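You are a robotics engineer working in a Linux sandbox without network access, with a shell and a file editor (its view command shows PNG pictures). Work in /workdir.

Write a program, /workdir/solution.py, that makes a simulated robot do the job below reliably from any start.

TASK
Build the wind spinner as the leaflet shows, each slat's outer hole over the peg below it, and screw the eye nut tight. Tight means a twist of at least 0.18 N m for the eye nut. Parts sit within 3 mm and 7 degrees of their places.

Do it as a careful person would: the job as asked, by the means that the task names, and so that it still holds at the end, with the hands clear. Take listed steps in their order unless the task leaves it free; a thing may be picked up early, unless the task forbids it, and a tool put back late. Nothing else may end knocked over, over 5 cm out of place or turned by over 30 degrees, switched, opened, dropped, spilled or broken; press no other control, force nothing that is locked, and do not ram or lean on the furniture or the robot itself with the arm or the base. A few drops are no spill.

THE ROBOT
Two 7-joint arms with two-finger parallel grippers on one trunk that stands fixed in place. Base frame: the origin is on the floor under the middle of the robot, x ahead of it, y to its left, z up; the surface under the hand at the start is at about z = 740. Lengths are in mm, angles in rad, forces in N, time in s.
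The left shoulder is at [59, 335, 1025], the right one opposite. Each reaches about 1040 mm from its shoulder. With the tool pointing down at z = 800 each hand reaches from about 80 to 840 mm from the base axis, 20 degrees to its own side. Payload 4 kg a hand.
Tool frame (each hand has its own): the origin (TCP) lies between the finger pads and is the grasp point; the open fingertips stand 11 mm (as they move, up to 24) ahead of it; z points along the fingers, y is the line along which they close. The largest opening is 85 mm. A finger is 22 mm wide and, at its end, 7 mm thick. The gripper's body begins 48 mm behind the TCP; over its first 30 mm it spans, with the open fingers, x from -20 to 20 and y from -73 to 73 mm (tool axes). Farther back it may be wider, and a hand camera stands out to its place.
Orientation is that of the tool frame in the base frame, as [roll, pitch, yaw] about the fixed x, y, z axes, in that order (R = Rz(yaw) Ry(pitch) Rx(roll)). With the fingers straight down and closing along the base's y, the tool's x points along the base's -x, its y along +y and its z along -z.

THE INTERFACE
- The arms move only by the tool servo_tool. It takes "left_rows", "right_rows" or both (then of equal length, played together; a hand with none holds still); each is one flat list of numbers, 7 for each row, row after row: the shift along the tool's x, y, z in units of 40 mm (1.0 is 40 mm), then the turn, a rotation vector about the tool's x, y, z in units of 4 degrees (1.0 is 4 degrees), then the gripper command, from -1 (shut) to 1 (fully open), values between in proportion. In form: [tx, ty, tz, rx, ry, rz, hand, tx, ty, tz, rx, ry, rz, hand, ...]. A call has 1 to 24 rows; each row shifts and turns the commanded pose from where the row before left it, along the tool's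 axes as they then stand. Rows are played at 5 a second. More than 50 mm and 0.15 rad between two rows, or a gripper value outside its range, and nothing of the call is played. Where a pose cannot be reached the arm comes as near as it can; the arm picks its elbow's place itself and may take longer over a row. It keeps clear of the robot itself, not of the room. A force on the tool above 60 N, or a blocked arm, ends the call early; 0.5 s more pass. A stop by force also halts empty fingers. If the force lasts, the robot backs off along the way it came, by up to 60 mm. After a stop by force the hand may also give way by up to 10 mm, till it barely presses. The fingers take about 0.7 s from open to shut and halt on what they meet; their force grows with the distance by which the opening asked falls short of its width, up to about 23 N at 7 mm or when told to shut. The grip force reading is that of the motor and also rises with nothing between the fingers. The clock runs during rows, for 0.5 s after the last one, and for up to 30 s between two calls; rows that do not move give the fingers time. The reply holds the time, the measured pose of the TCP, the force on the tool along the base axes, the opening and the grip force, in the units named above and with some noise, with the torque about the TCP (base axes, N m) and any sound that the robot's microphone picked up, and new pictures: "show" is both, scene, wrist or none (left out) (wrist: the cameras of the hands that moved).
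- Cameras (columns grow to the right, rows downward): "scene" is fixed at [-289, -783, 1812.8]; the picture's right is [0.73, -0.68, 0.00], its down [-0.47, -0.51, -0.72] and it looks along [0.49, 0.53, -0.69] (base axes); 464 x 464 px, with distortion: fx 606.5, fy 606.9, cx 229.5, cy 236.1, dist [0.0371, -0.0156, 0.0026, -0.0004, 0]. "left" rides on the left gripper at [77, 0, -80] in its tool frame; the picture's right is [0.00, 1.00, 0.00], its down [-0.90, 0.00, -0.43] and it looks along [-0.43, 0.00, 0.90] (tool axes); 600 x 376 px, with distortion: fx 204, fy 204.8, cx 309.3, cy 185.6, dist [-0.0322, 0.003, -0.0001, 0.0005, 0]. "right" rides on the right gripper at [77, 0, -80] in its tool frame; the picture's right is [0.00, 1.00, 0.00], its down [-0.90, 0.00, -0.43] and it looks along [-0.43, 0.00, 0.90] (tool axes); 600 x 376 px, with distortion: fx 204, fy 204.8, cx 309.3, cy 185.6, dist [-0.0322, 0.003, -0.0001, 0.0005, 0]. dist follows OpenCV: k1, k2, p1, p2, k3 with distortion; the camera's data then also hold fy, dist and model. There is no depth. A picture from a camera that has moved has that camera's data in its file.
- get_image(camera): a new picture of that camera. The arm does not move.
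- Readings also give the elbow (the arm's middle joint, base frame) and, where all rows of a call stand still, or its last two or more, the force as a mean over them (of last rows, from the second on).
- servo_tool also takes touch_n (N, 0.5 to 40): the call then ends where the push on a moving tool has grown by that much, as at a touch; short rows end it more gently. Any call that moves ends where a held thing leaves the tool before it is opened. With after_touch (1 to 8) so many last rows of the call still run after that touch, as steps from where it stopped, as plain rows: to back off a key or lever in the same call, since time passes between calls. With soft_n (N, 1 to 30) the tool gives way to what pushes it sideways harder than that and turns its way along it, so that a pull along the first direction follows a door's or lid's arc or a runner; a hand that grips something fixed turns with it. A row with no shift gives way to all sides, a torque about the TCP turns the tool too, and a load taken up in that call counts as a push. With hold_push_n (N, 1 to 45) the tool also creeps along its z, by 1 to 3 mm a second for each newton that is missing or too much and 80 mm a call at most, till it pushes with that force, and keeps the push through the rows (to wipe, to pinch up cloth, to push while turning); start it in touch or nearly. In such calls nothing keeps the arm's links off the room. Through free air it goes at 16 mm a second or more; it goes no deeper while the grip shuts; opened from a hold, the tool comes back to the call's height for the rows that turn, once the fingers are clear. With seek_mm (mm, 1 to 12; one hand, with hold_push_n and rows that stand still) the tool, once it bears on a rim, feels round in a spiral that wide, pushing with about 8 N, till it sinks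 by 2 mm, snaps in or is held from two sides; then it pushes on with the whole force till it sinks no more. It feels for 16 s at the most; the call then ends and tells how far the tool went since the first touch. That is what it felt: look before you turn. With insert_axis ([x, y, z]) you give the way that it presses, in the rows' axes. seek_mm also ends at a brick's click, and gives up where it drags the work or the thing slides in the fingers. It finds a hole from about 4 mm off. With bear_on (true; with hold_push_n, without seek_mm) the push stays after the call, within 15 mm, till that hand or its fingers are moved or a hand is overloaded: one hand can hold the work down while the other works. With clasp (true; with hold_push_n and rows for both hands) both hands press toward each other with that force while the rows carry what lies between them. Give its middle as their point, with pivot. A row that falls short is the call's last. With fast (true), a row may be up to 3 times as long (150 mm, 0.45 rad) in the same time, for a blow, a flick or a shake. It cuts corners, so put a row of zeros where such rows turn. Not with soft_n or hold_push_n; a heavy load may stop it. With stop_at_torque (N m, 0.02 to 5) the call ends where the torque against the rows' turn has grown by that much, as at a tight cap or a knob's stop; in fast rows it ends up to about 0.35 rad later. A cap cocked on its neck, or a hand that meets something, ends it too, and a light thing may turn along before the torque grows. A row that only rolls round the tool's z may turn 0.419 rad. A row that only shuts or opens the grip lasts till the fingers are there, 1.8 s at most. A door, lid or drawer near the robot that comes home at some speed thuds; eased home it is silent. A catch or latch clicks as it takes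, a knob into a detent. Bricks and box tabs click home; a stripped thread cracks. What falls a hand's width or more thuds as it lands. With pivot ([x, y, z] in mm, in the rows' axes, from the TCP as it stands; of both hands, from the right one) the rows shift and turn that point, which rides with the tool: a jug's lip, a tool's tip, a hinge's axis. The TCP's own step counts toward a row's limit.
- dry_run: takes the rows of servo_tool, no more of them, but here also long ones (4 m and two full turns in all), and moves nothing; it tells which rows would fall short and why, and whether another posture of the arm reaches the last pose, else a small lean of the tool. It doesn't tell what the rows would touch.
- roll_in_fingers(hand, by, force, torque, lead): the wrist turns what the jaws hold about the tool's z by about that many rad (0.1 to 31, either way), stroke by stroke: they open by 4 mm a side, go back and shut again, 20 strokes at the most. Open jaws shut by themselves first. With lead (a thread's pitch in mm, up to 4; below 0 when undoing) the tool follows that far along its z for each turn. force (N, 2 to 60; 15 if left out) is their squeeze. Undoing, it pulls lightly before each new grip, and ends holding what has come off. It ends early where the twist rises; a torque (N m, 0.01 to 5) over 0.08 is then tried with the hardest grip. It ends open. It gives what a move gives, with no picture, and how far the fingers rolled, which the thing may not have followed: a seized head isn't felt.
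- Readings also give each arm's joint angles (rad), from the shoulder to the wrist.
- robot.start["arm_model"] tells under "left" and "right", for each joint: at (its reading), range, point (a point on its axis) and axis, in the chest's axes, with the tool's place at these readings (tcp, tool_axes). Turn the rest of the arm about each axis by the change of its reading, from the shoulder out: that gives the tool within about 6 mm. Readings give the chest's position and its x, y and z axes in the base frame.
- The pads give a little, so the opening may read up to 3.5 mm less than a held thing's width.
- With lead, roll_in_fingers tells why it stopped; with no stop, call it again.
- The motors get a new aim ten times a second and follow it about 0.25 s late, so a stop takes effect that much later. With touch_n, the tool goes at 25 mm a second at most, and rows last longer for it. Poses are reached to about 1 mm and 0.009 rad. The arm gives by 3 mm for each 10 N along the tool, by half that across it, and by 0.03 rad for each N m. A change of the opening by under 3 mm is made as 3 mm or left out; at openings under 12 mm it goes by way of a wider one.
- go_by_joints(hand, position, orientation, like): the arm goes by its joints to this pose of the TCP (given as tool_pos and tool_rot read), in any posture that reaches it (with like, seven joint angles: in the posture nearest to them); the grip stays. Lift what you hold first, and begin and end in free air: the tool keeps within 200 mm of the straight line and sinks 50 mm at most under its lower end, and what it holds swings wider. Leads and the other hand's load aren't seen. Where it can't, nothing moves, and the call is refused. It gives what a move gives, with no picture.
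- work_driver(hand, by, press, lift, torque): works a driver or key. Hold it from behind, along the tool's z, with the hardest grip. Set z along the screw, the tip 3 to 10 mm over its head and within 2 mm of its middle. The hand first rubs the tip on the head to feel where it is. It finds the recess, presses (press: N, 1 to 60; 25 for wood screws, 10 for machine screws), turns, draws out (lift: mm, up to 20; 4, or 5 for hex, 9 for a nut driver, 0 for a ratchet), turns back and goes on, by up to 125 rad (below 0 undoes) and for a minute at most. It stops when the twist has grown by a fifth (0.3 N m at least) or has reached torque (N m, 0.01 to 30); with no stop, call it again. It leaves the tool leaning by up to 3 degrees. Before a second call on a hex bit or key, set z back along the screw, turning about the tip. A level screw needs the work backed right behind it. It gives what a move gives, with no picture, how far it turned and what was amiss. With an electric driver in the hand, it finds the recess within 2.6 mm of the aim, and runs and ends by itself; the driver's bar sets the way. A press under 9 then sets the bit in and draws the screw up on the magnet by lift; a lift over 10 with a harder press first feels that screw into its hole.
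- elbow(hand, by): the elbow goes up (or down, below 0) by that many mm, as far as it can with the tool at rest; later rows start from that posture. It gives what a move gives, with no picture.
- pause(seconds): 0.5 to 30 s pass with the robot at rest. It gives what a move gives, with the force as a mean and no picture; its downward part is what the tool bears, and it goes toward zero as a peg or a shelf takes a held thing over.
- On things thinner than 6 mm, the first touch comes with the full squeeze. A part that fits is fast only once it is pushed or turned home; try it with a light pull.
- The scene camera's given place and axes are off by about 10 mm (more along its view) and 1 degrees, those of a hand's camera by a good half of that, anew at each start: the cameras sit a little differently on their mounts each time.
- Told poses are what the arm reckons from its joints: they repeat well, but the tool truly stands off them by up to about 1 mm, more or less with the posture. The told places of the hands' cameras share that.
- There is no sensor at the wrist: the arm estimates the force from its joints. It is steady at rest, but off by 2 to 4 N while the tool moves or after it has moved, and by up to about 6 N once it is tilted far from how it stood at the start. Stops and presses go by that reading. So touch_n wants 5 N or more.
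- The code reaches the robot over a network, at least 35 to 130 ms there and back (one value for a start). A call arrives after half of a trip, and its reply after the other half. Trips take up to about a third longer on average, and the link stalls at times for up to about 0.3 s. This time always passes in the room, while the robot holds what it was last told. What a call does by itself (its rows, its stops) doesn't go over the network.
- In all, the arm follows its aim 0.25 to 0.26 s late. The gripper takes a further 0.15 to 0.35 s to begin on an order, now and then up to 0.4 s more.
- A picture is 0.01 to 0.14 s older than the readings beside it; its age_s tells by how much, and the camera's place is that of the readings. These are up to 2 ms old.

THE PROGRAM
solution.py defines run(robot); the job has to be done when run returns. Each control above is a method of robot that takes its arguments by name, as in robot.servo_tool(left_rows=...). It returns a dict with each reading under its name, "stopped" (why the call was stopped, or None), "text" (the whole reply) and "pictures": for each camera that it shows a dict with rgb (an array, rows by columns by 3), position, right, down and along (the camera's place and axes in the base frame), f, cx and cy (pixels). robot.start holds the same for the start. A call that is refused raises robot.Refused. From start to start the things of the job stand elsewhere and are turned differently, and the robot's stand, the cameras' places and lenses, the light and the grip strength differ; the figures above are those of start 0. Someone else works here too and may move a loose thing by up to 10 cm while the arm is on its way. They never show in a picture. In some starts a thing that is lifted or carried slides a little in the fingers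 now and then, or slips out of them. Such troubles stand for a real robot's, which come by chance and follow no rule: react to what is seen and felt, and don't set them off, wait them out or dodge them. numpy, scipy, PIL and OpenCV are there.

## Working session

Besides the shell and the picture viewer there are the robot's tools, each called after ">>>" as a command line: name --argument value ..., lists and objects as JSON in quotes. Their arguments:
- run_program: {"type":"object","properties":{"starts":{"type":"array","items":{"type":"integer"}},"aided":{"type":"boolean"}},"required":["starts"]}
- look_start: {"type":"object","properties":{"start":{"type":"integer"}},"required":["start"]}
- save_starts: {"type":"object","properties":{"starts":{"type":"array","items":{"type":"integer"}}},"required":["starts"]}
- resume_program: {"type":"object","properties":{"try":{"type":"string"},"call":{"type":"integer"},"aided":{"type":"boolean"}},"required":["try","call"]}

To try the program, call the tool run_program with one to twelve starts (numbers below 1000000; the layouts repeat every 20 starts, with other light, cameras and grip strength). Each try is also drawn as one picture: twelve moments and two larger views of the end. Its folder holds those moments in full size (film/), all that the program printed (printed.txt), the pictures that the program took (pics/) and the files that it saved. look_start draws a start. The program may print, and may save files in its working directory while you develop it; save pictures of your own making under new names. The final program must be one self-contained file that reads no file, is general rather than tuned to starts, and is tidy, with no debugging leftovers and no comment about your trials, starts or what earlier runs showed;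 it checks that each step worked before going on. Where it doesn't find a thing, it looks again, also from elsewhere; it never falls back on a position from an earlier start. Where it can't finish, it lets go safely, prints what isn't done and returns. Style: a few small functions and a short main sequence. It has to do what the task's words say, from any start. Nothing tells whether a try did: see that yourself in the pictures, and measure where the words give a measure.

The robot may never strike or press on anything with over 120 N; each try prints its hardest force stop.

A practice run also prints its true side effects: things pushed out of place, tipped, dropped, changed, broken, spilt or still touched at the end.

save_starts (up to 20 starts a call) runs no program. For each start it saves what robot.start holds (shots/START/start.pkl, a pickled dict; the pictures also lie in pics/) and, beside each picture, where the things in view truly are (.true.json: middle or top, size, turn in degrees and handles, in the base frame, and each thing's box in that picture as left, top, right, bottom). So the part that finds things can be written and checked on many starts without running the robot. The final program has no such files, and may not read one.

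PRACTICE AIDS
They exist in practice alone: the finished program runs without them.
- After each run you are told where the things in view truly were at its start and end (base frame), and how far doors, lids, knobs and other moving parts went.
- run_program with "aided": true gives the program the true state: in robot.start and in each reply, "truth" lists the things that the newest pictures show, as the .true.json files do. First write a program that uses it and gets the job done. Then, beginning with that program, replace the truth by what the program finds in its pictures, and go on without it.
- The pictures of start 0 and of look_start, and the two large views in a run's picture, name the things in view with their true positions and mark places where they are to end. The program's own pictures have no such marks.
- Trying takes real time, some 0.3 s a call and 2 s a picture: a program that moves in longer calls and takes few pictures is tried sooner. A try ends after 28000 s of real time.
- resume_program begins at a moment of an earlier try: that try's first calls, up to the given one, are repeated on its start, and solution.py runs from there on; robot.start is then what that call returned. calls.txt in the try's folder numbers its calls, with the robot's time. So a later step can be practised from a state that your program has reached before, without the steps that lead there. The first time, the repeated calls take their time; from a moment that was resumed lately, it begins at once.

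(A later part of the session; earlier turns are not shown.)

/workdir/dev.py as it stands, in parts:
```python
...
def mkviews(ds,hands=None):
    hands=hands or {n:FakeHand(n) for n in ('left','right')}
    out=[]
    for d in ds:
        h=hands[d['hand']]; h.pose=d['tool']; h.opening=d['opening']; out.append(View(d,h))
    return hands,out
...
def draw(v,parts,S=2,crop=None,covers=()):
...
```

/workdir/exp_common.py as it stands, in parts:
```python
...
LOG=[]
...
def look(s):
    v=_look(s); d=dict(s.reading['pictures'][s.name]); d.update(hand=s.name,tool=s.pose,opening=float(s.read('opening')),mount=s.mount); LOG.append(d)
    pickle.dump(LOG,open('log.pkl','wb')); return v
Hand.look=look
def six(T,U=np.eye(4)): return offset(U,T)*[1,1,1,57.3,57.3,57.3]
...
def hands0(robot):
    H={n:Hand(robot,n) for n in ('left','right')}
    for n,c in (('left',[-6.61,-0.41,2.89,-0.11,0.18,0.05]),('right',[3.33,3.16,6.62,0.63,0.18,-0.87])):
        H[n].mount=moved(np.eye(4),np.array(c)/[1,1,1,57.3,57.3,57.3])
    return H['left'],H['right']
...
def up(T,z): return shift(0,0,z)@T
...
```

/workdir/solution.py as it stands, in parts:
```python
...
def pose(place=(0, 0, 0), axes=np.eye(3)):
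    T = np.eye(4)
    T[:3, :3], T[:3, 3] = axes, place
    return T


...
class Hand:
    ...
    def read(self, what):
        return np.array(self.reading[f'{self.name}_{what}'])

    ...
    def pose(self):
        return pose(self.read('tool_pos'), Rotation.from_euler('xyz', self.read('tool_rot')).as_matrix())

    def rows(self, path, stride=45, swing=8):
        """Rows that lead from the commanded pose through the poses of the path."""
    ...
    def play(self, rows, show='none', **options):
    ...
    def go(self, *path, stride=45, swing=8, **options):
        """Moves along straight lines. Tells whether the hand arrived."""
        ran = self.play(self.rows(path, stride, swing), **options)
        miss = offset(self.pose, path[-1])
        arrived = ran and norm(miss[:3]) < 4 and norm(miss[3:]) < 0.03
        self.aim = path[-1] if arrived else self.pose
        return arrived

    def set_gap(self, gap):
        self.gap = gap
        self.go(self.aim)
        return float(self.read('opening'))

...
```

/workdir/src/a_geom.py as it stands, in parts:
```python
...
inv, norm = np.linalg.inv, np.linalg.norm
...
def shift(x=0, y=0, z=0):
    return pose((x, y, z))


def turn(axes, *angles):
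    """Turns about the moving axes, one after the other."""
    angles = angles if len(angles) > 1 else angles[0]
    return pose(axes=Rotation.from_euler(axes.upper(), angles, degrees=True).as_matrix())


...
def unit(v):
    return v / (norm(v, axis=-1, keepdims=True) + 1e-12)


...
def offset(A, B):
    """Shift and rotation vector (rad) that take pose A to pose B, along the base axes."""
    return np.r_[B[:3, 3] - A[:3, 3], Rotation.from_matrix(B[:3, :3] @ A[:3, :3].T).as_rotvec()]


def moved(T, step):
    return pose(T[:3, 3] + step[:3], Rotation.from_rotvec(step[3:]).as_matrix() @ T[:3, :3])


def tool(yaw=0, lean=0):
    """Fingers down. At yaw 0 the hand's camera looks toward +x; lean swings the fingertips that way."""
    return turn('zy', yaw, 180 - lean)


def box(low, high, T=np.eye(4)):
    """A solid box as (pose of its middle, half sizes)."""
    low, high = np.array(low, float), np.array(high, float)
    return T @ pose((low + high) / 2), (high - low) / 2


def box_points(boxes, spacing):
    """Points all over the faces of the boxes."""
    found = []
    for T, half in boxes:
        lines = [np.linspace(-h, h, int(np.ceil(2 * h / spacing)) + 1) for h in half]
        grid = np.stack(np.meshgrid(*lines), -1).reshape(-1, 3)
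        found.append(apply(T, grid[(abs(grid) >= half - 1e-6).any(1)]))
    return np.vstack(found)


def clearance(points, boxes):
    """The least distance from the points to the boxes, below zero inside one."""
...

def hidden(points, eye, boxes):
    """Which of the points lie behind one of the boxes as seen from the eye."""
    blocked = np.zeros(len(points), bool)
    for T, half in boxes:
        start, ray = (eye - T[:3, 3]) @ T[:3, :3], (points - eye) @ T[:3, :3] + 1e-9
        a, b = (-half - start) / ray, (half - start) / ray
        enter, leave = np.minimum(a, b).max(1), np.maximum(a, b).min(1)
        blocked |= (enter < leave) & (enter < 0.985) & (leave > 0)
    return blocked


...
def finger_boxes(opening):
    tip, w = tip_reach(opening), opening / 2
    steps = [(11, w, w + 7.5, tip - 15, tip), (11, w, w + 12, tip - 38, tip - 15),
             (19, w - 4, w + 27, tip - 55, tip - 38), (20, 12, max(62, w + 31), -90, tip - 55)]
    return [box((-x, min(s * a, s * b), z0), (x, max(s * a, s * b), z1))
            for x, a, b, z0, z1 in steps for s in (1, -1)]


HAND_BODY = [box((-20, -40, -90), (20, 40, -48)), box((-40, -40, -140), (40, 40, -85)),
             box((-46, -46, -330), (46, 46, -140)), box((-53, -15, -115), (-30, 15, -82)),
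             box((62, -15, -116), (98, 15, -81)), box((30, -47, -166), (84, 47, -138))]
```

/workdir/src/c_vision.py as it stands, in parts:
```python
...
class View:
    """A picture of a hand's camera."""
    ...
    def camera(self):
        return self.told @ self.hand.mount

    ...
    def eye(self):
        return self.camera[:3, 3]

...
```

View /workdir/my/z.png

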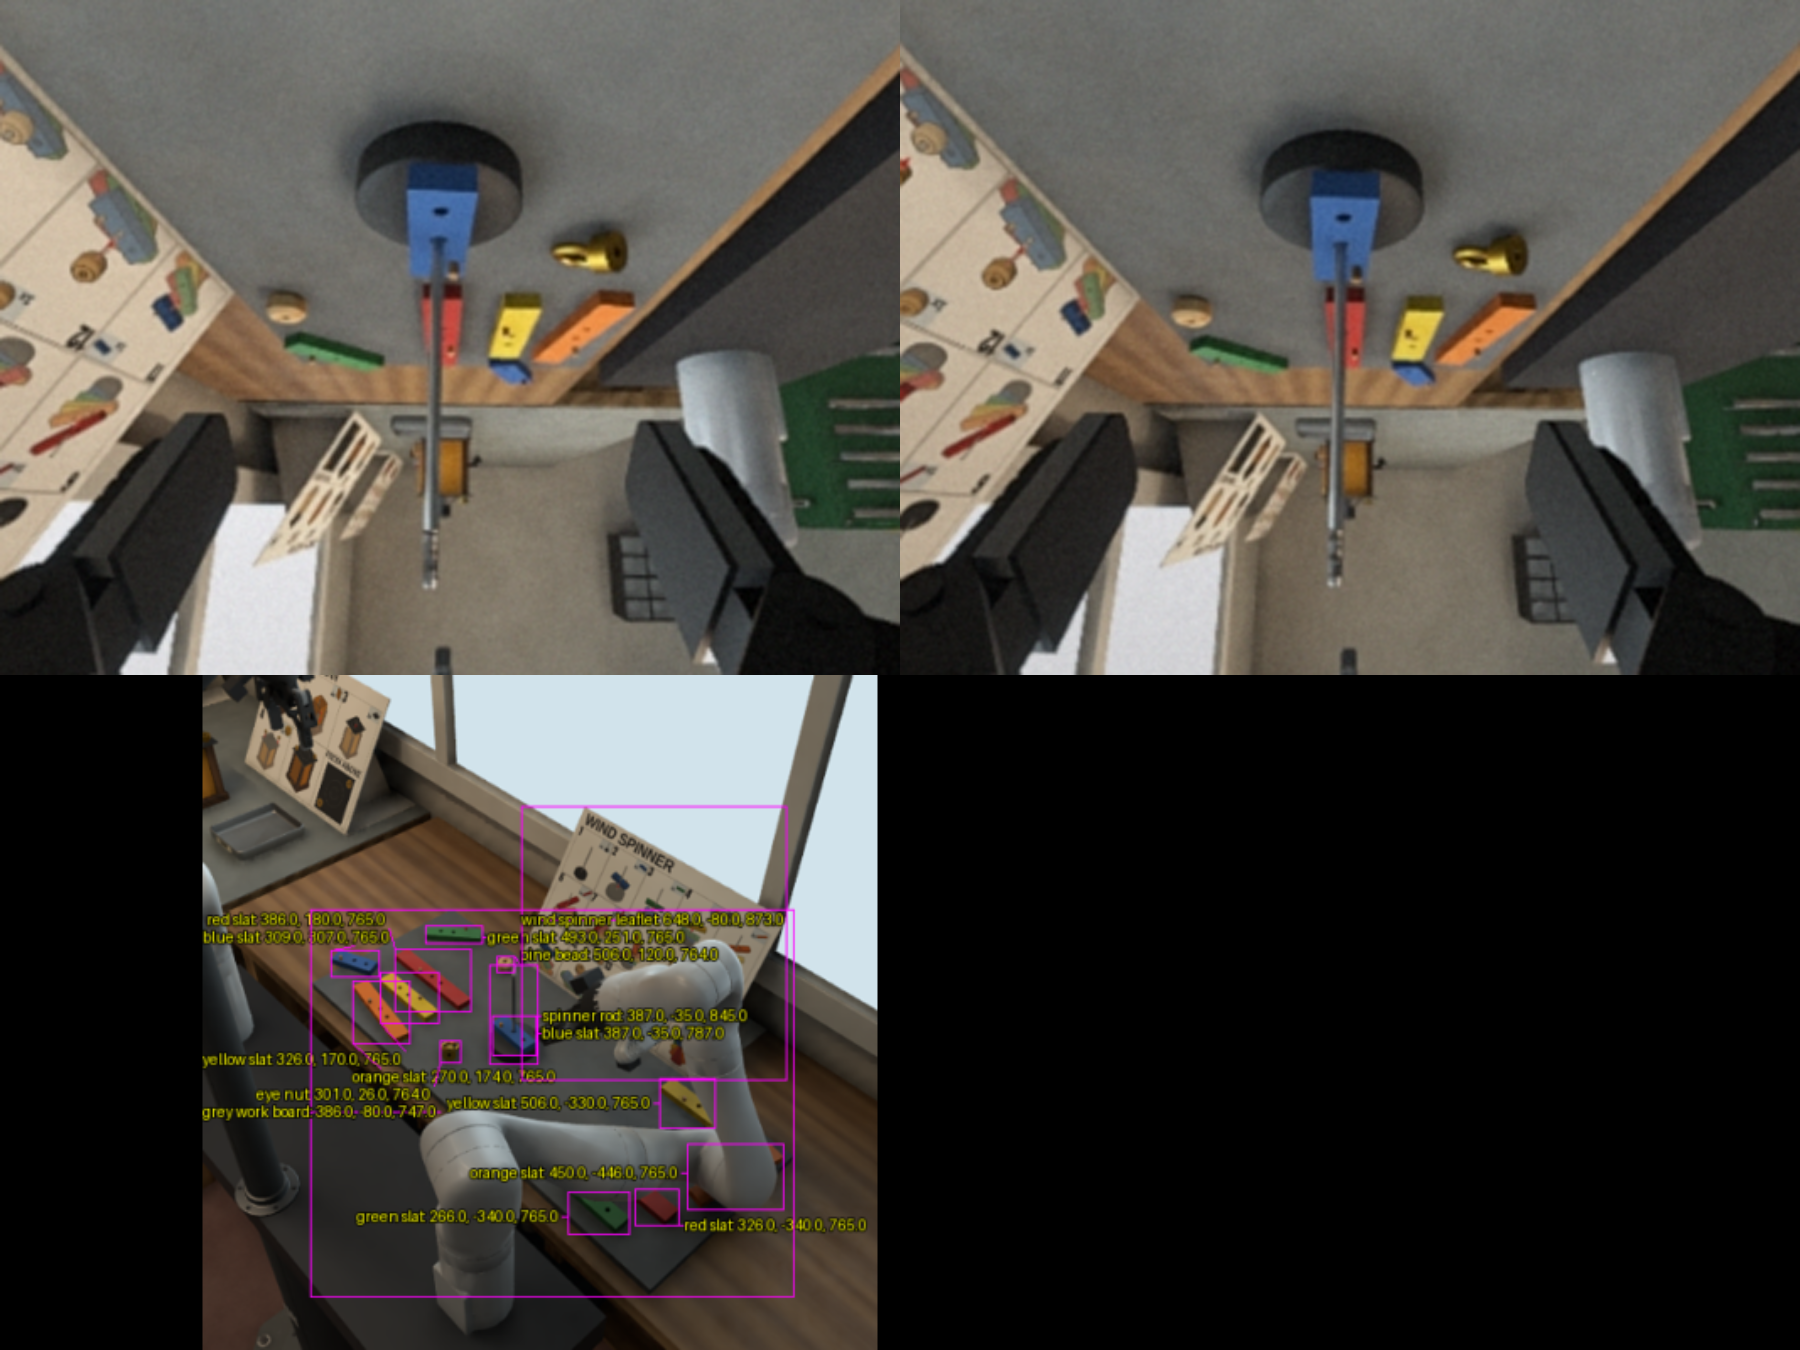

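```bash
cd /workdir; python -c "
import cv2,numpy as np,glob,pickle
f=sorted(glob.glob('runs/011_start0/pics/*_right.png'))[-2:]
ims=[cv2.resize((255*np.clip(cv2.imread(n)[100:180,262:352]/130.,0,1)).astype(np.uint8),None,fx=8,fy=8,interpolation=cv2.INTER_CUBIC) for n in f]
cv2.imwrite('my/z.png',np.hstack(ims))
s=pickle.load(open('shots/0/start.pkl','rb'))
print(s.keys())
import json
for h in ('left','right'):
    m=s['arm_model'][h]
    print(h, m.keys() if isinstance(m,dict) else type(m))
    print(json.dumps(m,default=lambda x:np.round(x,3).tolist()))
for k in range(20):
    s=pickle.load(open(f'shots/{k}/start.pkl','rb')); print(k,s['left_joint angles'],s['right_joint angles'],s['chest position'],np.array(s['chest axes'])[0])
"
```

```text
dict_keys(['stopped', 'text', 'time', 'left_tool_pos', 'left_tool_rot', 'left_wrist_force', 'left_moment', 'left_opening', 'left_grip_force', 'left_joint angles', 'left_elbow', 'right_tool_pos', 'right_tool_rot', 'right_wrist_force', 'right_moment', 'right_opening', 'right_grip_force', 'right_joint angles', 'right_elbow', 'chest position', 'chest axes', 'pictures', 'arm_model'])
left dict_keys(['at', 'range', 'point', 'axis', 'slides', 'tcp', 'tool_axes'])
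{"at": [-0.12933, 0.47839, -0.68365, 1.38038, 0.3002, 1.38597, 2.58832], "range": [[-3.05433, 3.05433], [-2.19911, 2.19911], [-3.05433, 3.05433], [0.03491, 2.53073], [-3.05433, 3.05433], [-2.04204, 2.04204], [-3.05433, 3.05433]], "point": [[60.0, 330.0, -128.4], [59.3, 335.3, 0.0], [154.5, 354.1, 186.8], [247.7, 361.3, 375.4], [419.1, 248.2, 339.2], [507.7, 193.3, 319.9], [507.8, 193.1, 152.4]], "axis": [[0.0, 0.0, -1.0], [-0.1289, 0.9917, 0.0], [0.4566, 0.0593, 0.8877], [0.456, 0.8411, -0.2908], [0.8366, -0.5166, -0.1824], [0.5254, 0.8508, 0.0], [0.0011, -0.0007, -1.0]], "slides": [false, false, false, false, false, false, false], "tcp": [507.9, 193.0, 10.4], "tool_axes": [[-1.0, 0.0, -0.0011], [0.0, 1.0, -0.0007], [0.0011, -0.0007, -1.0]]}
right dict_keys(['at', 'range', 'point', 'axis', 'slides', 'tcp', 'tool_axes'])
{"at": [-0.5325, 0.37141, -1.26117, 1.49173, 0.35325, 1.53327, 2.42007], "range": [[-3.05433, 3.05433], [-2.19911, 2.19911], [-3.05433, 3.05433], [0.03491, 2.53073], [-3.05433, 3.05433], [-2.04204, 2.04204], [-3.05433, 3.05433]], "point": [[60.0, -330.0, -128.4], [57.3, -334.6, 0.0], [119.8, -378.9, 196.0], [181.7, -413.1, 394.3], [334.3, -271.0, 388.9], [413.6, -201.0, 385.0], [413.6, -200.8, 217.5]], "axis": [[0.0, 0.0, 1.0], [0.5077, 0.8616, 0.0], [-0.3127, 0.1842, -0.9318], [-0.61, 0.713, 0.3457], [-0.7505, -0.6598, 0.0365], [-0.6603, 0.751, 0.0], [-0.0007, -0.0006, 1.0]], "slides": [false, false, false, false, false, false, false], "tcp": [413.8, -200.7, 75.5], "tool_axes": [[-1.0, 0.0003, -0.0007], [0.0003, 1.0, 0.0006], [0.0007, 0.0006, -1.0]]}
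0 [-0.129, 0.478, -0.684, 1.381, 0.3, 1.386, 2.588] [-0.532, 0.372, -1.262, 1.492, 0.353, 1.534, 2.421] [0.0, 0.1, 1025.0] [1.e+00 4.e-04 0.e+00]
1 [-0.335, 0.394, -0.782, 1.443, 0.278, 1.417, 2.691] [-0.03, 0.562, -0.703, 1.302, 0.354, 1.401, 2.489] [-0.2, -0.0, 1024.8] [1.e+00 4.e-04 0.e+00]
2 [-0.122, 0.48, -0.658, 1.421, 0.295, 1.34, 2.594] [-0.454, 0.562, -1.126, 1.471, 0.508, 1.424, 2.457] [0.1, -0.1, 1024.6] [1.e+00 4.e-04 0.e+00]
3 [-0.002, 0.232, 0.555, 1.52, -0.122, 1.424, -2.578] [0.888, 0.398, 0.068, 1.162, -0.03, 1.581, 2.316] [-0.2, -0.1, 1024.8] [1. 0. 0.]
4 [-0.588, 0.784, -1.304, 1.372, 0.747, 1.525, 2.487] [0.11, 0.332, -0.55, 1.335, 0.175, 1.522, 2.496] [-0.1, -0.0, 1024.6] [1. 0. 0.]
5 [-0.002, 0.276, -0.572, 1.464, 0.15, 1.443, 2.571] [-0.236, 0.553, -0.885, 1.428, 0.429, 1.36, 2.477] [0.1, -0.1, 1025.0] [1. 0. 0.]
6 [-0.061, 0.394, -0.478, 1.393, 0.18, 1.398, 2.724] [-0.524, 0.384, -1.25, 1.545, 0.367, 1.475, 2.403] [0.1, -0.0, 1024.8] [1.e+00 4.e-04 0.e+00]
7 [-0.323, 0.218, -0.482, 1.513, 0.101, 1.433, 2.981] [0.098, 0.361, -0.586, 1.4, 0.201, 1.438, 2.459] [-0.1, 0.1, 1024.9] [1.e+00 4.e-04 0.e+00]
8 [0.518, 0.449, 0.949, 1.553, -0.372, 1.333, -2.67] [0.824, 0.358, 0.017, 1.276, -0.005, 1.511, 2.335] [-0.1, -0.1, 1024.8] [1. 0. 0.]
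9 [-0.115, 0.443, -0.62, 1.374, 0.255, 1.405, 2.642] [-0.162, 0.304, -0.791, 1.457, 0.215, 1.468, 2.513] [0.1, 0.0, 1024.7] [1. 0. 0.]
10 [0.468, 0.464, 0.78, 1.503, -0.332, 1.311, -2.798] [0.264, 0.627, -0.429, 1.169, 0.251, 1.395, 2.478] [0.1, -0.2, 1024.8] [1. 0. 0.]
11 [0.538, 0.4, 1.075, 1.58, -0.356, 1.375, -2.567] [0.665, 0.29, -0.11, 1.442, 0.031, 1.41, 2.365] [-0.1, 0.1, 1024.7] [1. 0. 0.]
12 [-0.709, 0.415, -1.173, 1.504, 0.382, 1.475, 2.672] [-0.059, 0.565, -0.714, 1.358, 0.365, 1.353, 2.485] [0.2, 0.0, 1024.8] [1.e+00 4.e-04 0.e+00]
13 [0.017, 0.218, 0.386, 1.508, -0.082, 1.429, -2.77] [0.77, 0.325, -0.019, 1.354, 0.007, 1.463, 2.354] [-0.0, -0.1, 1025.0] [1. 0. 0.]
14 [-0.557, 0.33, -1.216, 1.524, 0.311, 1.503, 2.478] [-0.216, 0.52, -0.859, 1.361, 0.393, 1.431, 2.513] [-0.1, 0.1, 1025.0] [1. 0. 0.]
15 [-0.347, 0.531, -0.942, 1.506, 0.436, 1.326, 2.506] [-0.148, 0.553, -0.808, 1.374, 0.396, 1.379, 2.482] [0.0, -0.0, 1024.8] [1. 0. 0.]
16 [-0.531, 0.276, -0.805, 1.475, 0.201, 1.475, 2.869] [0.749, 0.318, -0.035, 1.396, 0.01, 1.428, 2.358] [-0.3, 0.1, 1024.8] [1. 0. 0.]
17 [2.452, -0.794, 1.457, 1.524, 0.796, 1.686, 2.213] [-0.234, 0.539, -0.883, 1.4, 0.414, 1.393, 2.492] [0.0, 0.2, 1024.8] [1. 0. 0.]
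18 [0.155, 0.283, -0.417, 1.358, 0.113, 1.522, 2.58] [-0.641, 0.339, -1.307, 1.531, 0.326, 1.52, 2.475] [0.2, 0.0, 1024.9] [1.e+00 4.e-04 0.e+00]
19 [0.518, 0.464, 0.89, 1.485, -0.365, 1.361, -2.747] [0.438, 0.412, -0.255, 1.166, 0.101, 1.574, 2.47] [-0.2, 0.0, 1024.8] [1. 0. 0.]
```

View /workdir/my/z.png

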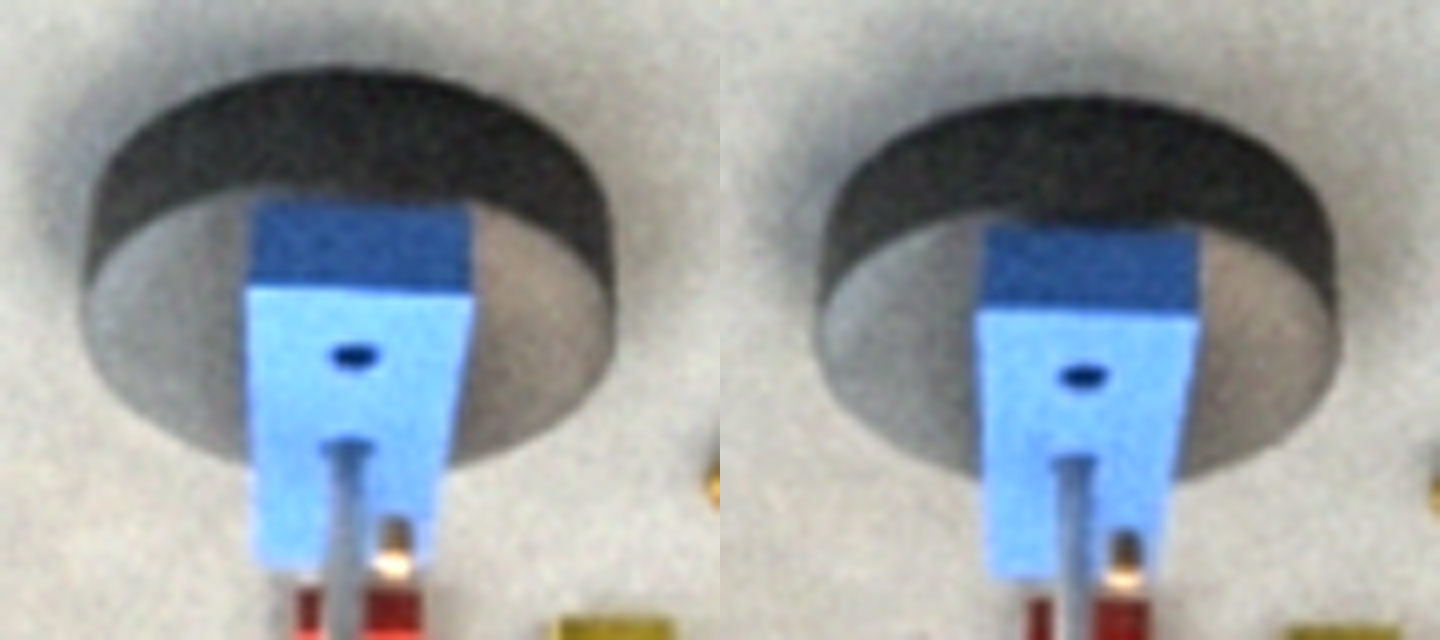

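```bash
cd /workdir; cat > exp4.py <<'EOF'
def run(robot):
    L,h=hands0(robot)
    h.gap=0
    z0=h.pose[2,3]
    for k in range(9):
        h.play(h.rows([up(h.aim,-1.3)])+[[0,0,0,0,0,0,-1]]*2); h.aim=up(h.aim,-1.3)
        print(k,round(h.pose[2,3]-z0,2),h.read('wrist_force'),h.reading['stopped'],[l for l in h.reading['text'].split('\n') if 'sound' in l or 'heard' in l])
    h.look()
    h.go(up(h.aim,11)); h.set_gap(42); h.go(up(h.aim,40))
EOF
cat src/[a-d]_*.py exp_common.py exp4.py > solution.py
python -c "
import cv2,numpy as np,glob,pickle
f=sorted(glob.glob('runs/010_start0/pics/*_right.png'))
print(f)
ims=[cv2.resize((255*np.clip(cv2.imread(n)[20:200,220:400]/160.,0,1)).astype(np.uint8),None,fx=5,fy=5,interpolation=cv2.INTER_CUBIC) for n in (f[4],f[5])]
cv2.imwrite('my/z.png',np.hstack(ims))"
```

```text
['runs/010_start0/pics/000_right.png', 'runs/010_start0/pics/006_right.png', 'runs/010_start0/pics/009_right.png', 'runs/010_start0/pics/012_right.png', 'runs/010_start0/pics/018_right.png', 'runs/010_start0/pics/032_right.png', 'runs/010_start0/pics/047_right.png', 'runs/010_start0/pics/062_right.png', 'runs/010_start0/pics/076_right.png', 'runs/010_start0/pics/091_right.png', 'runs/010_start0/pics/096_right.png', 'runs/010_start0/pics/098_right.png', 'runs/010_start0/pics/102_right.png']
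```

>>> resume_program --try "010_start0" --call 80

```text
start 0: the program ran to its end; ended at 124 s after 13 calls; force stops 0; side effects: none; picture: runs/012_start0/film.png
truly, at the start (base frame, mm): spinner rod middle [387.0, -35.0, 845.0], turned 86.0 degrees; blue slat middle [309.0, 307.0, 765.0], turned 113.0 degrees; green slat middle [266.0, -340.0, 765.0], turned 90.0 degrees; yellow slat middle [326.0, 170.0, 765.0], turned -90.0 degrees; orange slat middle [449.0, -449.0, 765.0], turned -10.0 degrees; red slat middle [386.0, 180.0, 765.0], turned 90.0 degrees; red slat middle [326.0, -340.0, 765.0], turned -90.0 degrees; orange slat middle [270.0, 174.0, 765.0], turned 81.0 degrees; yellow slat middle [506.0, -330.0, 765.0], turned 90.0 degrees; green slat middle [493.0, 251.0, 765.0], turned -48.0 degrees; blue slat middle [386.0, -320.0, 765.0], turned -90.0 degrees; pine bead middle [506.0, 120.0, 764.0], turned -90.0 degrees; eye nut middle [300.0, 26.0, 764.0], turned 140.0 degrees; wind spinner leaflet middle [648.0, -80.0, 873.0], turned -90.0 degrees; grey work board middle [386.0, -80.0, 747.0], turned -90.0 degrees
truly, at the end (base frame, mm): spinner rod middle [387.0, -35.0, 845.0], turned 86.0 degrees; blue slat middle [309.0, 307.0, 765.0], turned 113.0 degrees; green slat middle [266.0, -340.0, 765.0], turned 90.0 degrees; yellow slat middle [326.0, 170.0, 765.0], turned -90.0 degrees; orange slat middle [449.0, -449.0, 765.0], turned -10.0 degrees; red slat middle [386.0, 180.0, 765.0], turned 90.0 degrees; red slat middle [326.0, -340.0, 765.0], turned -90.0 degrees; orange slat middle [270.0, 174.0, 765.0], turned 81.0 degrees; yellow slat middle [506.0, -330.0, 765.0], turned 90.0 degrees; green slat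 middle [493.0, 251.0, 765.0], turned -48.0 degrees; blue slat middle [387.0, -35.0, 787.0], turned 88.0 degrees; pine bead middle [506.0, 120.0, 764.0], turned -90.0 degrees; eye nut middle [301.0, 26.0, 764.0], turned 140.0 degrees; grey work board middle [386.0, -80.0, 747.0], turned -90.0 degrees; wind spinner leaflet middle [648.0, -80.0, 873.0], turned -90.0 degrees
0 0.2 [-5.4  3.2  7.1] None []
1 0.0 [-5.5  2.7  9.4] None []
2 0.0 [-5.8  2.2 12. ] None []
3 0.0 [-6.   1.8 14.4] None []
4 0.0 [-6.2  1.5 16.6] None []
5 0.0 [-6.8  0.6 20.9] None []
6 -0.1 [-7.2  0.  23.1] None []
7 -0.9 [-7.5 -0.5 23.6] None []
8 -1.0 [-7.8 -1.5 27.8] None []
```

View /workdir/my/z.png

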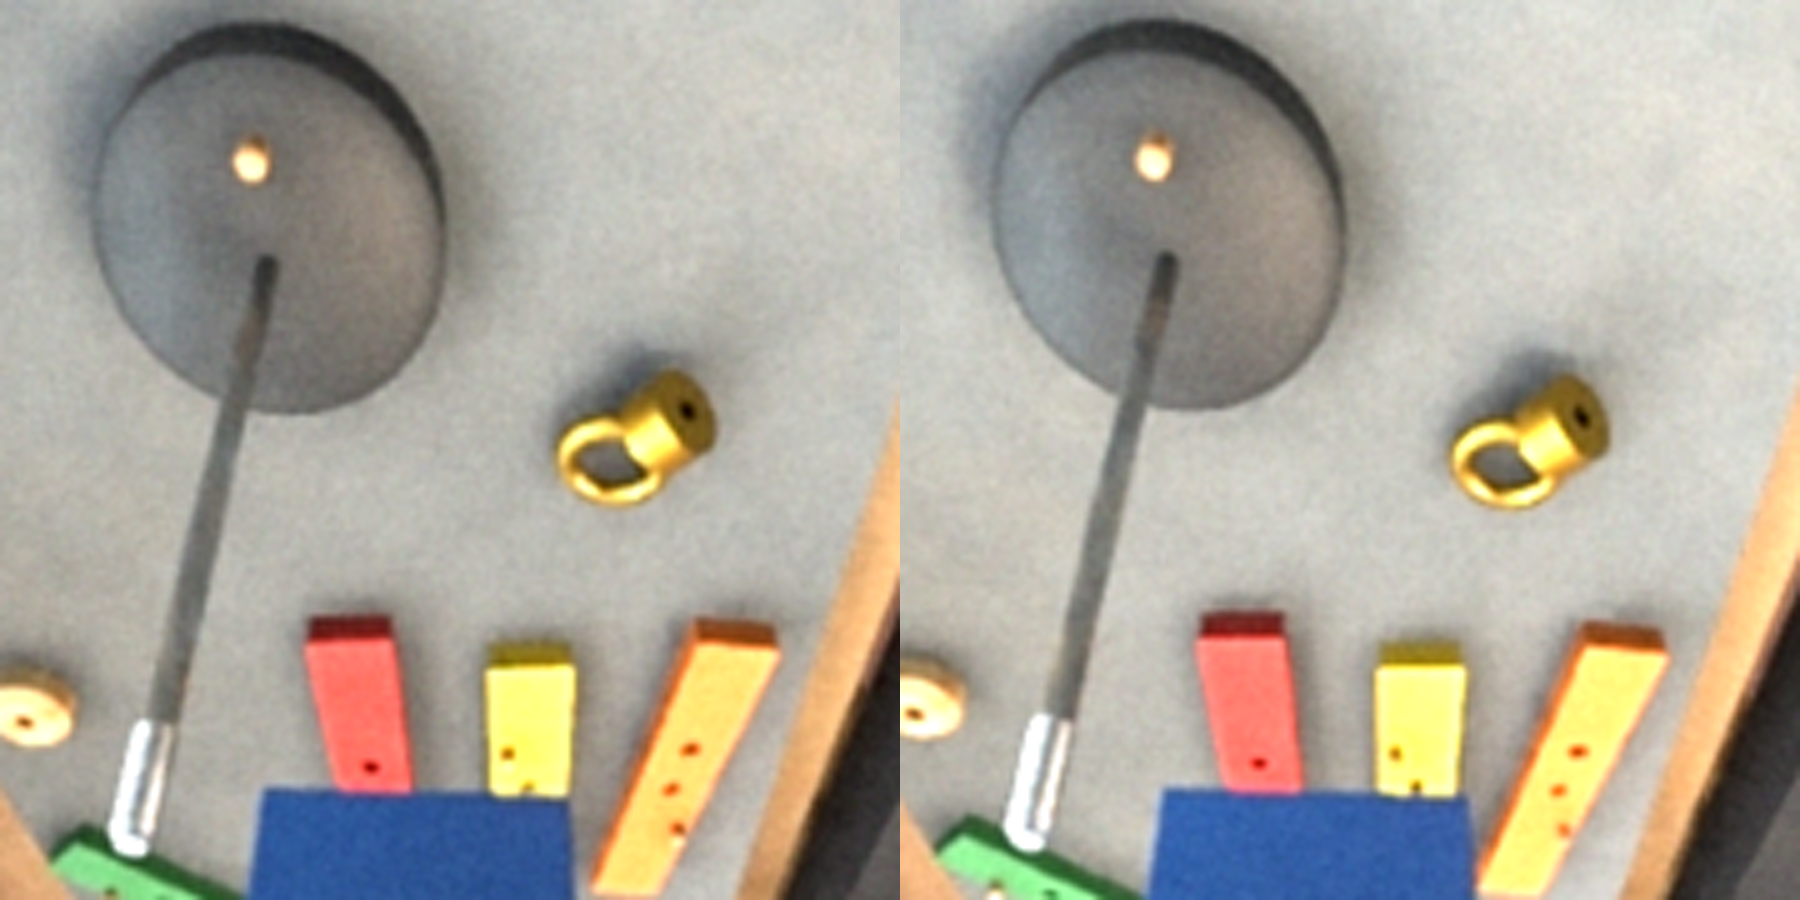

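```bash
cd /workdir; python - <<'EOF'
import re
s=open('src/a_geom.py').read()
a=s.index('def box_points'); b=s.index('def hidden')
s=s[:a]+'''def clearance(boxes, others):
    """The least gap between two sets of boxes along a separating axis, not above zero where they overlap."""
    (A, a), (B, b) = (map(np.array, zip(*group)) for group in (boxes, others))
    u, v = np.broadcast_arrays(A[:, None, :3, :3].swapaxes(2, 3), B[None, :, :3, :3].swapaxes(2, 3))
    crossed = unit(np.cross(u[:, :, :, None], v[:, :, None])).reshape(len(A), len(B), 9, 3)
    axes = np.concatenate([u, v, crossed], 2)
    apart = abs(axes @ (B[None, :, :3, 3:] - A[:, None, :3, 3:]))
    spans = abs(axes @ u.swapaxes(2, 3)) @ a[:, None, :, None] + abs(axes @ v.swapaxes(2, 3)) @ b[None, :, :, None]
    return (apart - spans).max(2).min()


'''+s[b:]
s=s.replace('''def turn(axes''','''def raised(T, height):
    return shift(z=height) @ T


def turn(axes''')
a=s.index('HAND_BODY')
s=s[:a]+'''HAND_BODY = [box((-23, -43, -90), (23, 43, -46)), box((-43, -43, -140), (43, 43, -82)),
             box((-50, -50, -360), (50, 50, -137)), box((-56, -18, -118), (-30, 18, -79)),
             box((58, -19, -120), (102, 19, -77)), box((30, -51, -170), (88, 51, -134))]
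'''
open('src/a_geom.py','w').write(s)
EOF
cat > src/d_hand.py <<'EOF'


# ---------------------------------------------------------------- arms and hands

class Halt(Exception):
    """The job cannot go on safely."""


class Arm:
    """The arm's geometry, to choose postures with a high elbow and room in every joint."""

    def __init__(self, start, name):
        model = start['arm_model'][name]
        self.at, self.range, self.axis = (np.array(model[key]) for key in ('at', 'range', 'axis'))
        self.point = np.array(model['point']) + start['chest position']
        self.tool = pose(np.add(model['tcp'], start['chest position']), np.transpose(model['tool_axes']))
        chain = np.vstack([self.point[1::2], self.tool[:3, 3]])
        self.shoulder, self.links = chain[0], norm(np.diff(chain, axis=0), axis=1)
        self.sense = np.sign(self.axis[2] @ (chain[1] - chain[0]))

    def place(self, joints):
        T = np.eye(4)
        for point, axis, angle in zip(self.point, self.axis, joints - self.at):
            T = T @ pose(point, cv2.Rodrigues(axis * angle)[0]) @ pose(-point)
        return T @ self.tool

    def joints(self, T, swivel):
        """Joint angles for the pose, with the elbow swung from its highest place. None if out of reach."""
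        upper, fore, hand = self.links
        span = T[:3, 3] - hand * T[:3, 2] - self.shoulder
        ahead = (upper ** 2 - fore ** 2 + span @ span) / (2 * norm(span))
        if abs(ahead) >= upper:
            return None
        way = unit(span)
        above = cv2.Rodrigues(way * np.radians(swivel))[0] @ unit([0, 0, 1] - way[2] * way)
        elbow = ahead * way + np.sqrt(upper ** 2 - ahead ** 2) * above
        u, f, t = unit(elbow), unit(span - elbow), T[:3, 2]
        hinge = np.cross(u, f)
        first = np.array([-u[1], u[0], 0]) * (1 if u[:2] @ way[:2] > 0 else -1)
        goals = [first, self.sense * u, hinge, self.sense * f, np.cross(f, t), self.sense * t, T[:3, 0]]
        R, joints = np.eye(3), []
        for own, carried, goal in zip(self.axis, [*self.axis[1:], self.tool[:3, 0]], goals):
            axis, now = R @ own, R @ carried
            joints.append(np.arctan2(np.linalg.det([axis, now, goal]), now @ goal - (now @ axis) * (goal @ axis)))
            R = cv2.Rodrigues(axis * joints[-1])[0] @ R
        return (self.at + joints + np.pi) % (2 * np.pi) - np.pi

    def swivel(self, *poses):
        """The best swing of the elbow for all the poses, and how much room it leaves (below 0: too little)."""
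        options = []
        for swivel in (0, 20, -20, 40, -40, 55, -55):
            joints = [self.joints(T, swivel) for T in poses]
            if any(q is None for q in joints):
                return 0, -1
            room = np.minimum(joints - self.range[:, 0] - [0, 0, 0, 0.3, 0, 0, 0], self.range[:, 1] - joints)
            room = min((room / [0.3, 0.1, 0.3, 0.08, 0.3, 0.12, 0.3]).min() - 1, 1)
            options.append((room - abs(swivel) / 100, swivel, room))
            if room == 1:
                break
        return max(options)[1:]


class Hand:
    """One arm with its gripper and camera."""

    def __init__(self, robot, name):
        self.robot, self.name, self.arm = robot, name, Arm(robot.start, name)
        self.side = 1 if name == 'left' else -1
        self.reading = robot.start
        self.aim = self.pose            # the commanded pose, from which the next rows count
        self.gap = 85                   # the commanded opening
        self.mount = np.eye(4)          # where the camera truly sits, seen from where it is told to sit
        self.grey = np.array([95., 95, 95])     # how the board looks to the camera
        self.load = None                # the part in the fingers
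        self.grip = None                # its pose in the tool frame

    def read(self, what):
        return np.array(self.reading[f'{self.name}_{what}'])

    @property
    def pose(self):
        return pose(self.read('tool_pos'), Rotation.from_euler('xyz', self.read('tool_rot')).as_matrix())

    def boxes(self, T):
        """The hand and what it holds, with the tool at the pose."""
        return hand_boxes(T, float(self.read('opening'))) + (self.load.boxes(T @ self.grip) if self.load else [])

    def rows(self, path, stride=45, swing=8):
        """Rows that lead from the commanded pose through the poses of the path."""
        rows, last = [], self.aim
        for goal in path:
            step = offset(last, goal)
            count = int(np.ceil(max(norm(step[:3]) / stride, np.degrees(norm(step[3:])) / swing, 1e-3)))
            for _ in range(count):
                local = step.reshape(2, 3) @ last[:3, :3] / count
                rows.append([*local[0] / 40, *np.degrees(local[1]) / 4, self.gap / 42.5 - 1])
                last = moved(last, step / count)
        return rows

    def play(self, rows, show='none', **options):
        for first in range(0, len(rows), 24):
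            flat = [float(x) for row in rows[first:first + 24] for x in row]
            self.reading = self.robot.servo_tool(**{f'{self.name}_rows': flat}, **options,
                                                 show=show if first + 24 >= len(rows) else 'none')
            if self.reading['stopped']:
                return False
        return True

    def go(self, *path, stride=45, swing=8, **options):
        """Moves along straight lines. Tells whether the hand arrived."""
        return self.arrive(path[-1], self.play(self.rows(path, stride, swing), **options))

    def arrive(self, goal, ran):
        miss = offset(self.pose, goal)
        arrived = ran and norm(miss[:3]) < 4 and norm(miss[3:]) < 0.03
        self.aim = goal if arrived else self.pose
        return arrived

    def fly(self, goal, obstacles, then=()):
        """Goes by the joints, as high as the obstacles need, into a posture that suits the poses that follow."""
        swivel = self.arm.swivel(goal, *then)[0]
        floor = min(self.aim[2, 3], goal[2, 3])
        for height in floor + np.arange(0, 400, 25):
            first, last = (raised(T, max(height - T[2, 3], 0)) for T in (self.aim, goal))
            joints = self.arm.joints(last, swivel)
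            if joints is None:
                break
            way = [self.arm.place(q) for q in np.linspace(self.read('joint angles'), joints, 14)]
            way = [raised(T, (first[2, 3] - self.aim[2, 3]) * share) for T, share in zip(way, np.linspace(1, 0, 14))]
            if all(clearance(self.boxes(T), obstacles) > 20 for T in way):
                if first[2, 3] > self.aim[2, 3] + 1:
                    self.go(first)
                if self.swing_to(last, joints):
                    return height <= goal[2, 3] or self.go(goal)
        return False

    def swing_to(self, T, joints):
        angles = Rotation.from_matrix(T[:3, :3]).as_euler('xyz')
        try:
            self.reading = self.robot.go_by_joints(hand=self.name, position=T[:3, 3].tolist(),
                                                   orientation=angles.tolist(), like=joints.tolist())
        except self.robot.Refused:
            return False
        return self.arrive(T, not self.reading['stopped'])

    def set_gap(self, gap):
        self.gap = gap
        self.go(self.aim)
        return float(self.read('opening'))

    def look(self):
        self.go(self.aim, show='wrist')
        return View(self.reading['pictures'][self.name], self)
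EOF
cat >> src/a_geom.py <<'EOF'


def hand_boxes(T, opening):
    return [(T @ middle, half) for middle, half in finger_boxes(opening) + HAND_BODY]
EOF
cat > /tmp/k.py <<'EOF'
import sys; sys.path.insert(0,'/workdir')
from dev import *
for k in (0,17):
  s=pickle.load(open(f'shots/{k}/start.pkl','rb'))
  for n in ('left','right'):
    a=Arm(s,n); print(a.links,a.sense)
    for T in (shift(400,a.sense*200,1000)@tool(0),shift(270,a.sense*340,800)@tool(a.sense*90,30),shift(387,-35,950)@tool(a.sense*-90,30),shift(270,a.sense*340,1000)@tool(a.sense*-30,30)):
        t=time.time(); sw,room=a.swivel(T); q=a.joints(T,sw); t=time.time()-t
        print(n,sw,round(room,2),q,offset(a.place(q),T),round(t,4))
t=time.time(); B=hand_boxes(shift(400,0,800)@tool(0,30),40); 
print(clearance(B,[box((0,-500,0),(900,500,755))]*30),time.time()-t)
EOF
python /tmp/k.py
```

```text
[420.83 314.49 309.5 ] 1.0
left -20 1 [-0.43  0.32 -1.05  1.8   0.29  1.19  2.43] [11.52  4.99 -3.44  0.   -0.   -0.  ] 0.0074
left 0 -0.24 [ 0.62  0.56 -0.    2.47  0.82  0.59  0.16] [ 0.27  6.13 -0.05 -0.   -0.   -0.  ] 0.0068
left 0 1 [ 0.58  0.36 -0.    1.9  -0.7   0.7  -1.65] [ 0.04  6.24 -0.14  0.   -0.    0.  ] 0.0067
left 0 -0.03 [-0.82 -0.41 -0.    2.45 -0.59  1.05 -1.51] [-1.49  6.21 -0.08  0.    0.    0.  ] 0.006
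[420.84 314.41 309.5 ] -1.0
right 20 1 [-0.43  0.32 -1.05  1.8   0.3   1.2   2.44] [ 9.29 -4.34 -3.4  -0.   -0.    0.  ] 0.0045
right 0 -0.2 [0.61 0.56 0.   2.47 0.82 0.59 0.16] [-1.74 -5.33 -0.04 -0.   -0.    0.  ] 0.0114
right 0 1 [ 0.41  0.3   0.    2.   -0.73  0.76 -1.47] [-2.21 -5.92 -0.21 -0.   -0.    0.  ] 0.0012
right 0 0.01 [-0.81 -0.4   0.    2.45 -0.6   1.05 -1.51] [-3.74 -5.57 -0.17  0.   -0.    0.  ] 0.0048
[420.88 314.41 309.5 ] 1.0
left -20 1 [-0.49  0.31 -1.09  1.82  0.29  1.19  2.45] [16.02 -4.04 -3.37 -0.    0.    0.  ] 0.0045
left 0 -0.58 [0.6  0.56 0.   2.5  0.86 0.57 0.13] [ 4.3  -3.31  0.06  0.    0.    0.  ] 0.006
left 0 1 [ 0.57  0.35  0.    1.92 -0.71  0.7  -1.62] [ 3.96 -3.1  -0.14 -0.    0.   -0.  ] 0.001
left 0 0.06 [-0.9  -0.4   0.    2.45 -0.59  1.09 -1.44] [ 2.35 -3.52 -0.1  -0.   -0.   -0.  ] 0.0103
[420.78 314.39 309.5 ] -1.0
right 20 1 [-0.43  0.32 -1.05  1.8   0.29  1.2   2.43] [10.89 -4.94 -3.41 -0.   -0.    0.  ] 0.0018
right 0 -0.23 [0.62 0.56 0.   2.47 0.82 0.59 0.16] [-0.26 -6.15  0.04  0.    0.    0.  ] 0.011
right 0 1 [ 0.42  0.3   0.    2.   -0.73  0.76 -1.47] [-0.86 -6.41 -0.14 -0.   -0.    0.  ] 0.0021
right 0 -0.01 [-0.82 -0.41  0.    2.45 -0.59  1.05 -1.51] [-2.23 -5.96 -0.12 -0.    0.    0.  ] 0.0102
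19.541255163998358 0.0015287399291992188
```

```bash
cd /workdir; python - <<'EOF'
s=open('src/d_hand.py').read()
s=s.replace("""        chain = np.vstack([self.point[1::2], self.tool[:3, 3]])
        self.shoulder, self.links = chain[0], norm(np.diff(chain, axis=0), axis=1)
""","""        chain = np.vstack([self.point[1::2], self.tool[:3, 3]])
        self.links = norm(np.diff(chain, axis=0), axis=1)
        self.shoulder = np.r_[self.point[0, :2], chain[0, 2]]
""")
open('src/d_hand.py','w').write(s)
s=open('exp_common.py').read()
s=s.replace("    pickle.dump(LOG,open('log.pkl','wb')); return v","    return v\ndef save(): pickle.dump(LOG,open('log.pkl','wb'))")
open('exp_common.py','w').write(s)
EOF
cat > exp5.py <<'EOF'
LOOKS = [(330,250,1000,0,-25,0),(400,200,1060,10,-5,20),(430,260,1000,60,-25,-15),(430,330,995,110,-10,-15),(470,250,1000,175,-25,0),(380,220,995,215,5,15),(400,120,1000,260,-20,0)]
def run(robot):
    H=[Hand(robot,n) for n in ('left','right')]
    OB=[box((0,-900,0),(1000,900,938)),box((650,-400,0),(1000,400,1010))]
    park=lambda h: shift(380,h.side*520,1050)@tool(h.side*60)
    bad=[]
    if not H[1].fly(park(H[1]),OB): bad.append('park')
    for h in H:
        s=h.side
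        for k,(x,y,z,yaw,lean,roll) in enumerate(LOOKS):
            T=shift(x,s*y,z)@tool(s*yaw,lean)@turn('x',s*roll)
            ok=h.fly(T,OB); q=h.arm.joints(T,h.arm.swivel(T)[0])
            dq=abs(q-h.read('joint angles')).max()
            if not ok or dq>0.35: bad.append((h.name,k,ok,round(dq,2),h.reading['stopped']))
            h.look()
        if not h.fly(park(h),OB): bad.append('park')
    print(bad); save()
EOF
cat src/[a-d]_*.py exp_common.py exp5.py > solution.py
```

```text
(no output)
```

>>> run_program --starts '[37,23]'

```text
start 37: the program ran to its end; ended at 100 s after 31 calls; force stops 0; side effects: none; picture: runs/013_start37/film.png
truly, at the start (base frame, mm): spinner rod middle [399.0, 0.0, 845.0], turned -122.0 degrees; blue slat middle [513.0, 376.0, 765.0], turned -11.0 degrees; green slat middle [309.0, -277.0, 765.0], turned 90.0 degrees; yellow slat middle [367.0, 233.0, 765.0], turned -90.0 degrees; orange slat middle [489.0, -287.0, 765.0], turned -90.0 degrees; red slat middle [427.0, 243.0, 765.0], turned 90.0 degrees; red slat middle [369.0, -277.0, 765.0], turned -90.0 degrees; orange slat middle [294.0, 268.0, 765.0], turned -107.0 degrees; yellow slat middle [549.0, -266.0, 765.0], turned 90.0 degrees; green slat middle [564.0, 270.0, 765.0], turned 8.0 degrees; blue slat middle [429.0, -257.0, 765.0], turned -90.0 degrees; pine bead middle [548.0, 184.0, 764.0], turned -90.0 degrees; eye nut middle [294.0, -169.0, 764.0], turned 71.0 degrees; grey work board middle [428.0, -17.0, 747.0], turned -90.0 degrees; wind spinner leaflet middle [698.0, -30.0, 873.0], turned -90.0 degrees
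truly, at the end (base frame, mm): spinner rod middle [399.0, 0.0, 845.0], turned -122.0 degrees; blue slat middle [513.0, 376.0, 765.0], turned -11.0 degrees; green slat middle [309.0, -277.0, 765.0], turned 90.0 degrees; yellow slat middle [367.0, 233.0, 765.0], turned -90.0 degrees; orange slat middle [489.0, -287.0, 765.0], turned -90.0 degrees; red slat middle [427.0, 243.0, 765.0], turned 90.0 degrees; red slat middle [369.0, -277.0, 765.0], turned -90.0 degrees; orange slat middle [294.0, 268.0, 765.0], turned -107.0 degrees; yellow slat middle [549.0, -266.0, 765.0], turned 90.0 degrees; green slat middle [564.0, 270.0, 765.0], turned 8.0 degrees; blue slat middle [429.0, -257.0, 765.0], turned -90.0 degrees; pine bead middle [548.0, 184.0, 764.0], turned -90.0 degrees; eye nut middle [294.0, -169.0, 764.0], turned 71.0 degrees
[]

start 23: the program ran to its end; ended at 109 s after 32 calls; force stops 0; side effects: none; picture: runs/013_start23/film.png
truly, at the start (base frame, mm): spinner rod middle [399.0, 192.0, 845.0], turned -173.0 degrees; blue slat middle [460.0, 432.0, 765.0], turned 47.0 degrees; green slat middle [266.0, -190.0, 765.0], turned 90.0 degrees; yellow slat middle [386.0, 315.0, 765.0], turned 127.0 degrees; orange slat middle [441.0, -173.0, 765.0], turned 84.0 degrees; red slat middle [566.0, 435.0, 750.0], turned -84.0 degrees; red slat middle [326.0, -190.0, 765.0], turned -90.0 degrees; orange slat middle [250.0, 287.0, 765.0], turned 81.0 degrees; yellow slat middle [506.0, -180.0, 765.0], turned 90.0 degrees; green slat middle [290.0, 430.0, 765.0], turned -163.0 degrees; blue slat middle [386.0, -170.0, 765.0], turned -90.0 degrees; pine bead middle [506.0, 270.0, 764.0], turned -90.0 degrees; eye nut middle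 [222.0, 158.0, 757.0], turned -76.0 degrees; grey work board middle [386.0, 70.0, 747.0], turned -90.0 degrees; wind spinner leaflet middle [648.0, 70.0, 873.0], turned -90.0 degrees
truly, at the end (base frame, mm): spinner rod middle [399.0, 192.0, 845.0], turned -173.0 degrees; blue slat middle [460.0, 432.0, 765.0], turned 47.0 degrees; green slat middle [266.0, -190.0, 765.0], turned 90.0 degrees; yellow slat middle [386.0, 315.0, 765.0], turned 127.0 degrees; orange slat middle [441.0, -173.0, 765.0], turned 84.0 degrees; red slat middle [566.0, 435.0, 750.0], turned -84.0 degrees; red slat middle [326.0, -190.0, 765.0], turned -90.0 degrees; orange slat middle [250.0, 287.0, 765.0], turned 81.0 degrees; yellow slat middle [506.0, -180.0, 765.0], turned 90.0 degrees; green slat middle [290.0, 430.0, 765.0], turned -163.0 degrees; blue slat middle [386.0, -170.0, 765.0], turned -90.0 degrees; pine bead middle [506.0, 270.0, 764.0], turned -90.0 degrees; eye nut middle [222.0, 158.0, 757.0], turned -76.0 degrees
[]
```

```bash
cd /workdir; ls runs; cat runs/*_start37/calls.txt | tr '\n' ';'
```

```text
002_start1
003_start0
004_start0
005_start0
006_start0
007_start0
008_start0
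009_start0
010_start0
011_start0
012_start0
013_start23
013_start37
1 3.7 s go_by_joints;2 12.2 s go_by_joints;3 13.0 s servo_tool;4 14.9 s go_by_joints;5 15.7 s servo_tool;6 20.4 s go_by_joints;7 21.2 s servo_tool;8 24.0 s go_by_joints;9 24.9 s servo_tool;10 30.6 s go_by_joints;11 31.4 s servo_tool;12 34.6 s go_by_joints;13 35.4 s servo_tool;14 39.8 s go_by_joints;15 40.6 s servo_tool;16 54.6 s go_by_joints;17 57.3 s go_by_joints;18 58.1 s servo_tool;19 60.0 s go_by_joints;20 60.8 s servo_tool;21 65.5 s go_by_joints;22 66.3 s servo_tool;23 69.2 s go_by_joints;24 69.9 s servo_tool;25 75.7 s go_by_joints;26 76.5 s servo_tool;27 79.7 s go_by_joints;28 80.5 s servo_tool;29 84.9 s go_by_joints;30 85.8 s servo_tool;31 99.8 s go_by_joints;
```

```bash
cd /workdir; cat > mont2.py <<'EOF'
from dev import *
hands,V=mkviews(pickle.load(open(sys.argv[1],'rb')))
ims=[draw(v,[],1) for v in V]
while len(ims)%3: ims.append(ims[0]*0)
cv2.imwrite('my/z.png',np.vstack([np.hstack(ims[i:i+3]) for i in range(0,len(ims),3)]))
EOF
python mont2.py runs/013_start23/log.pkl
```

```text
(no output)
```

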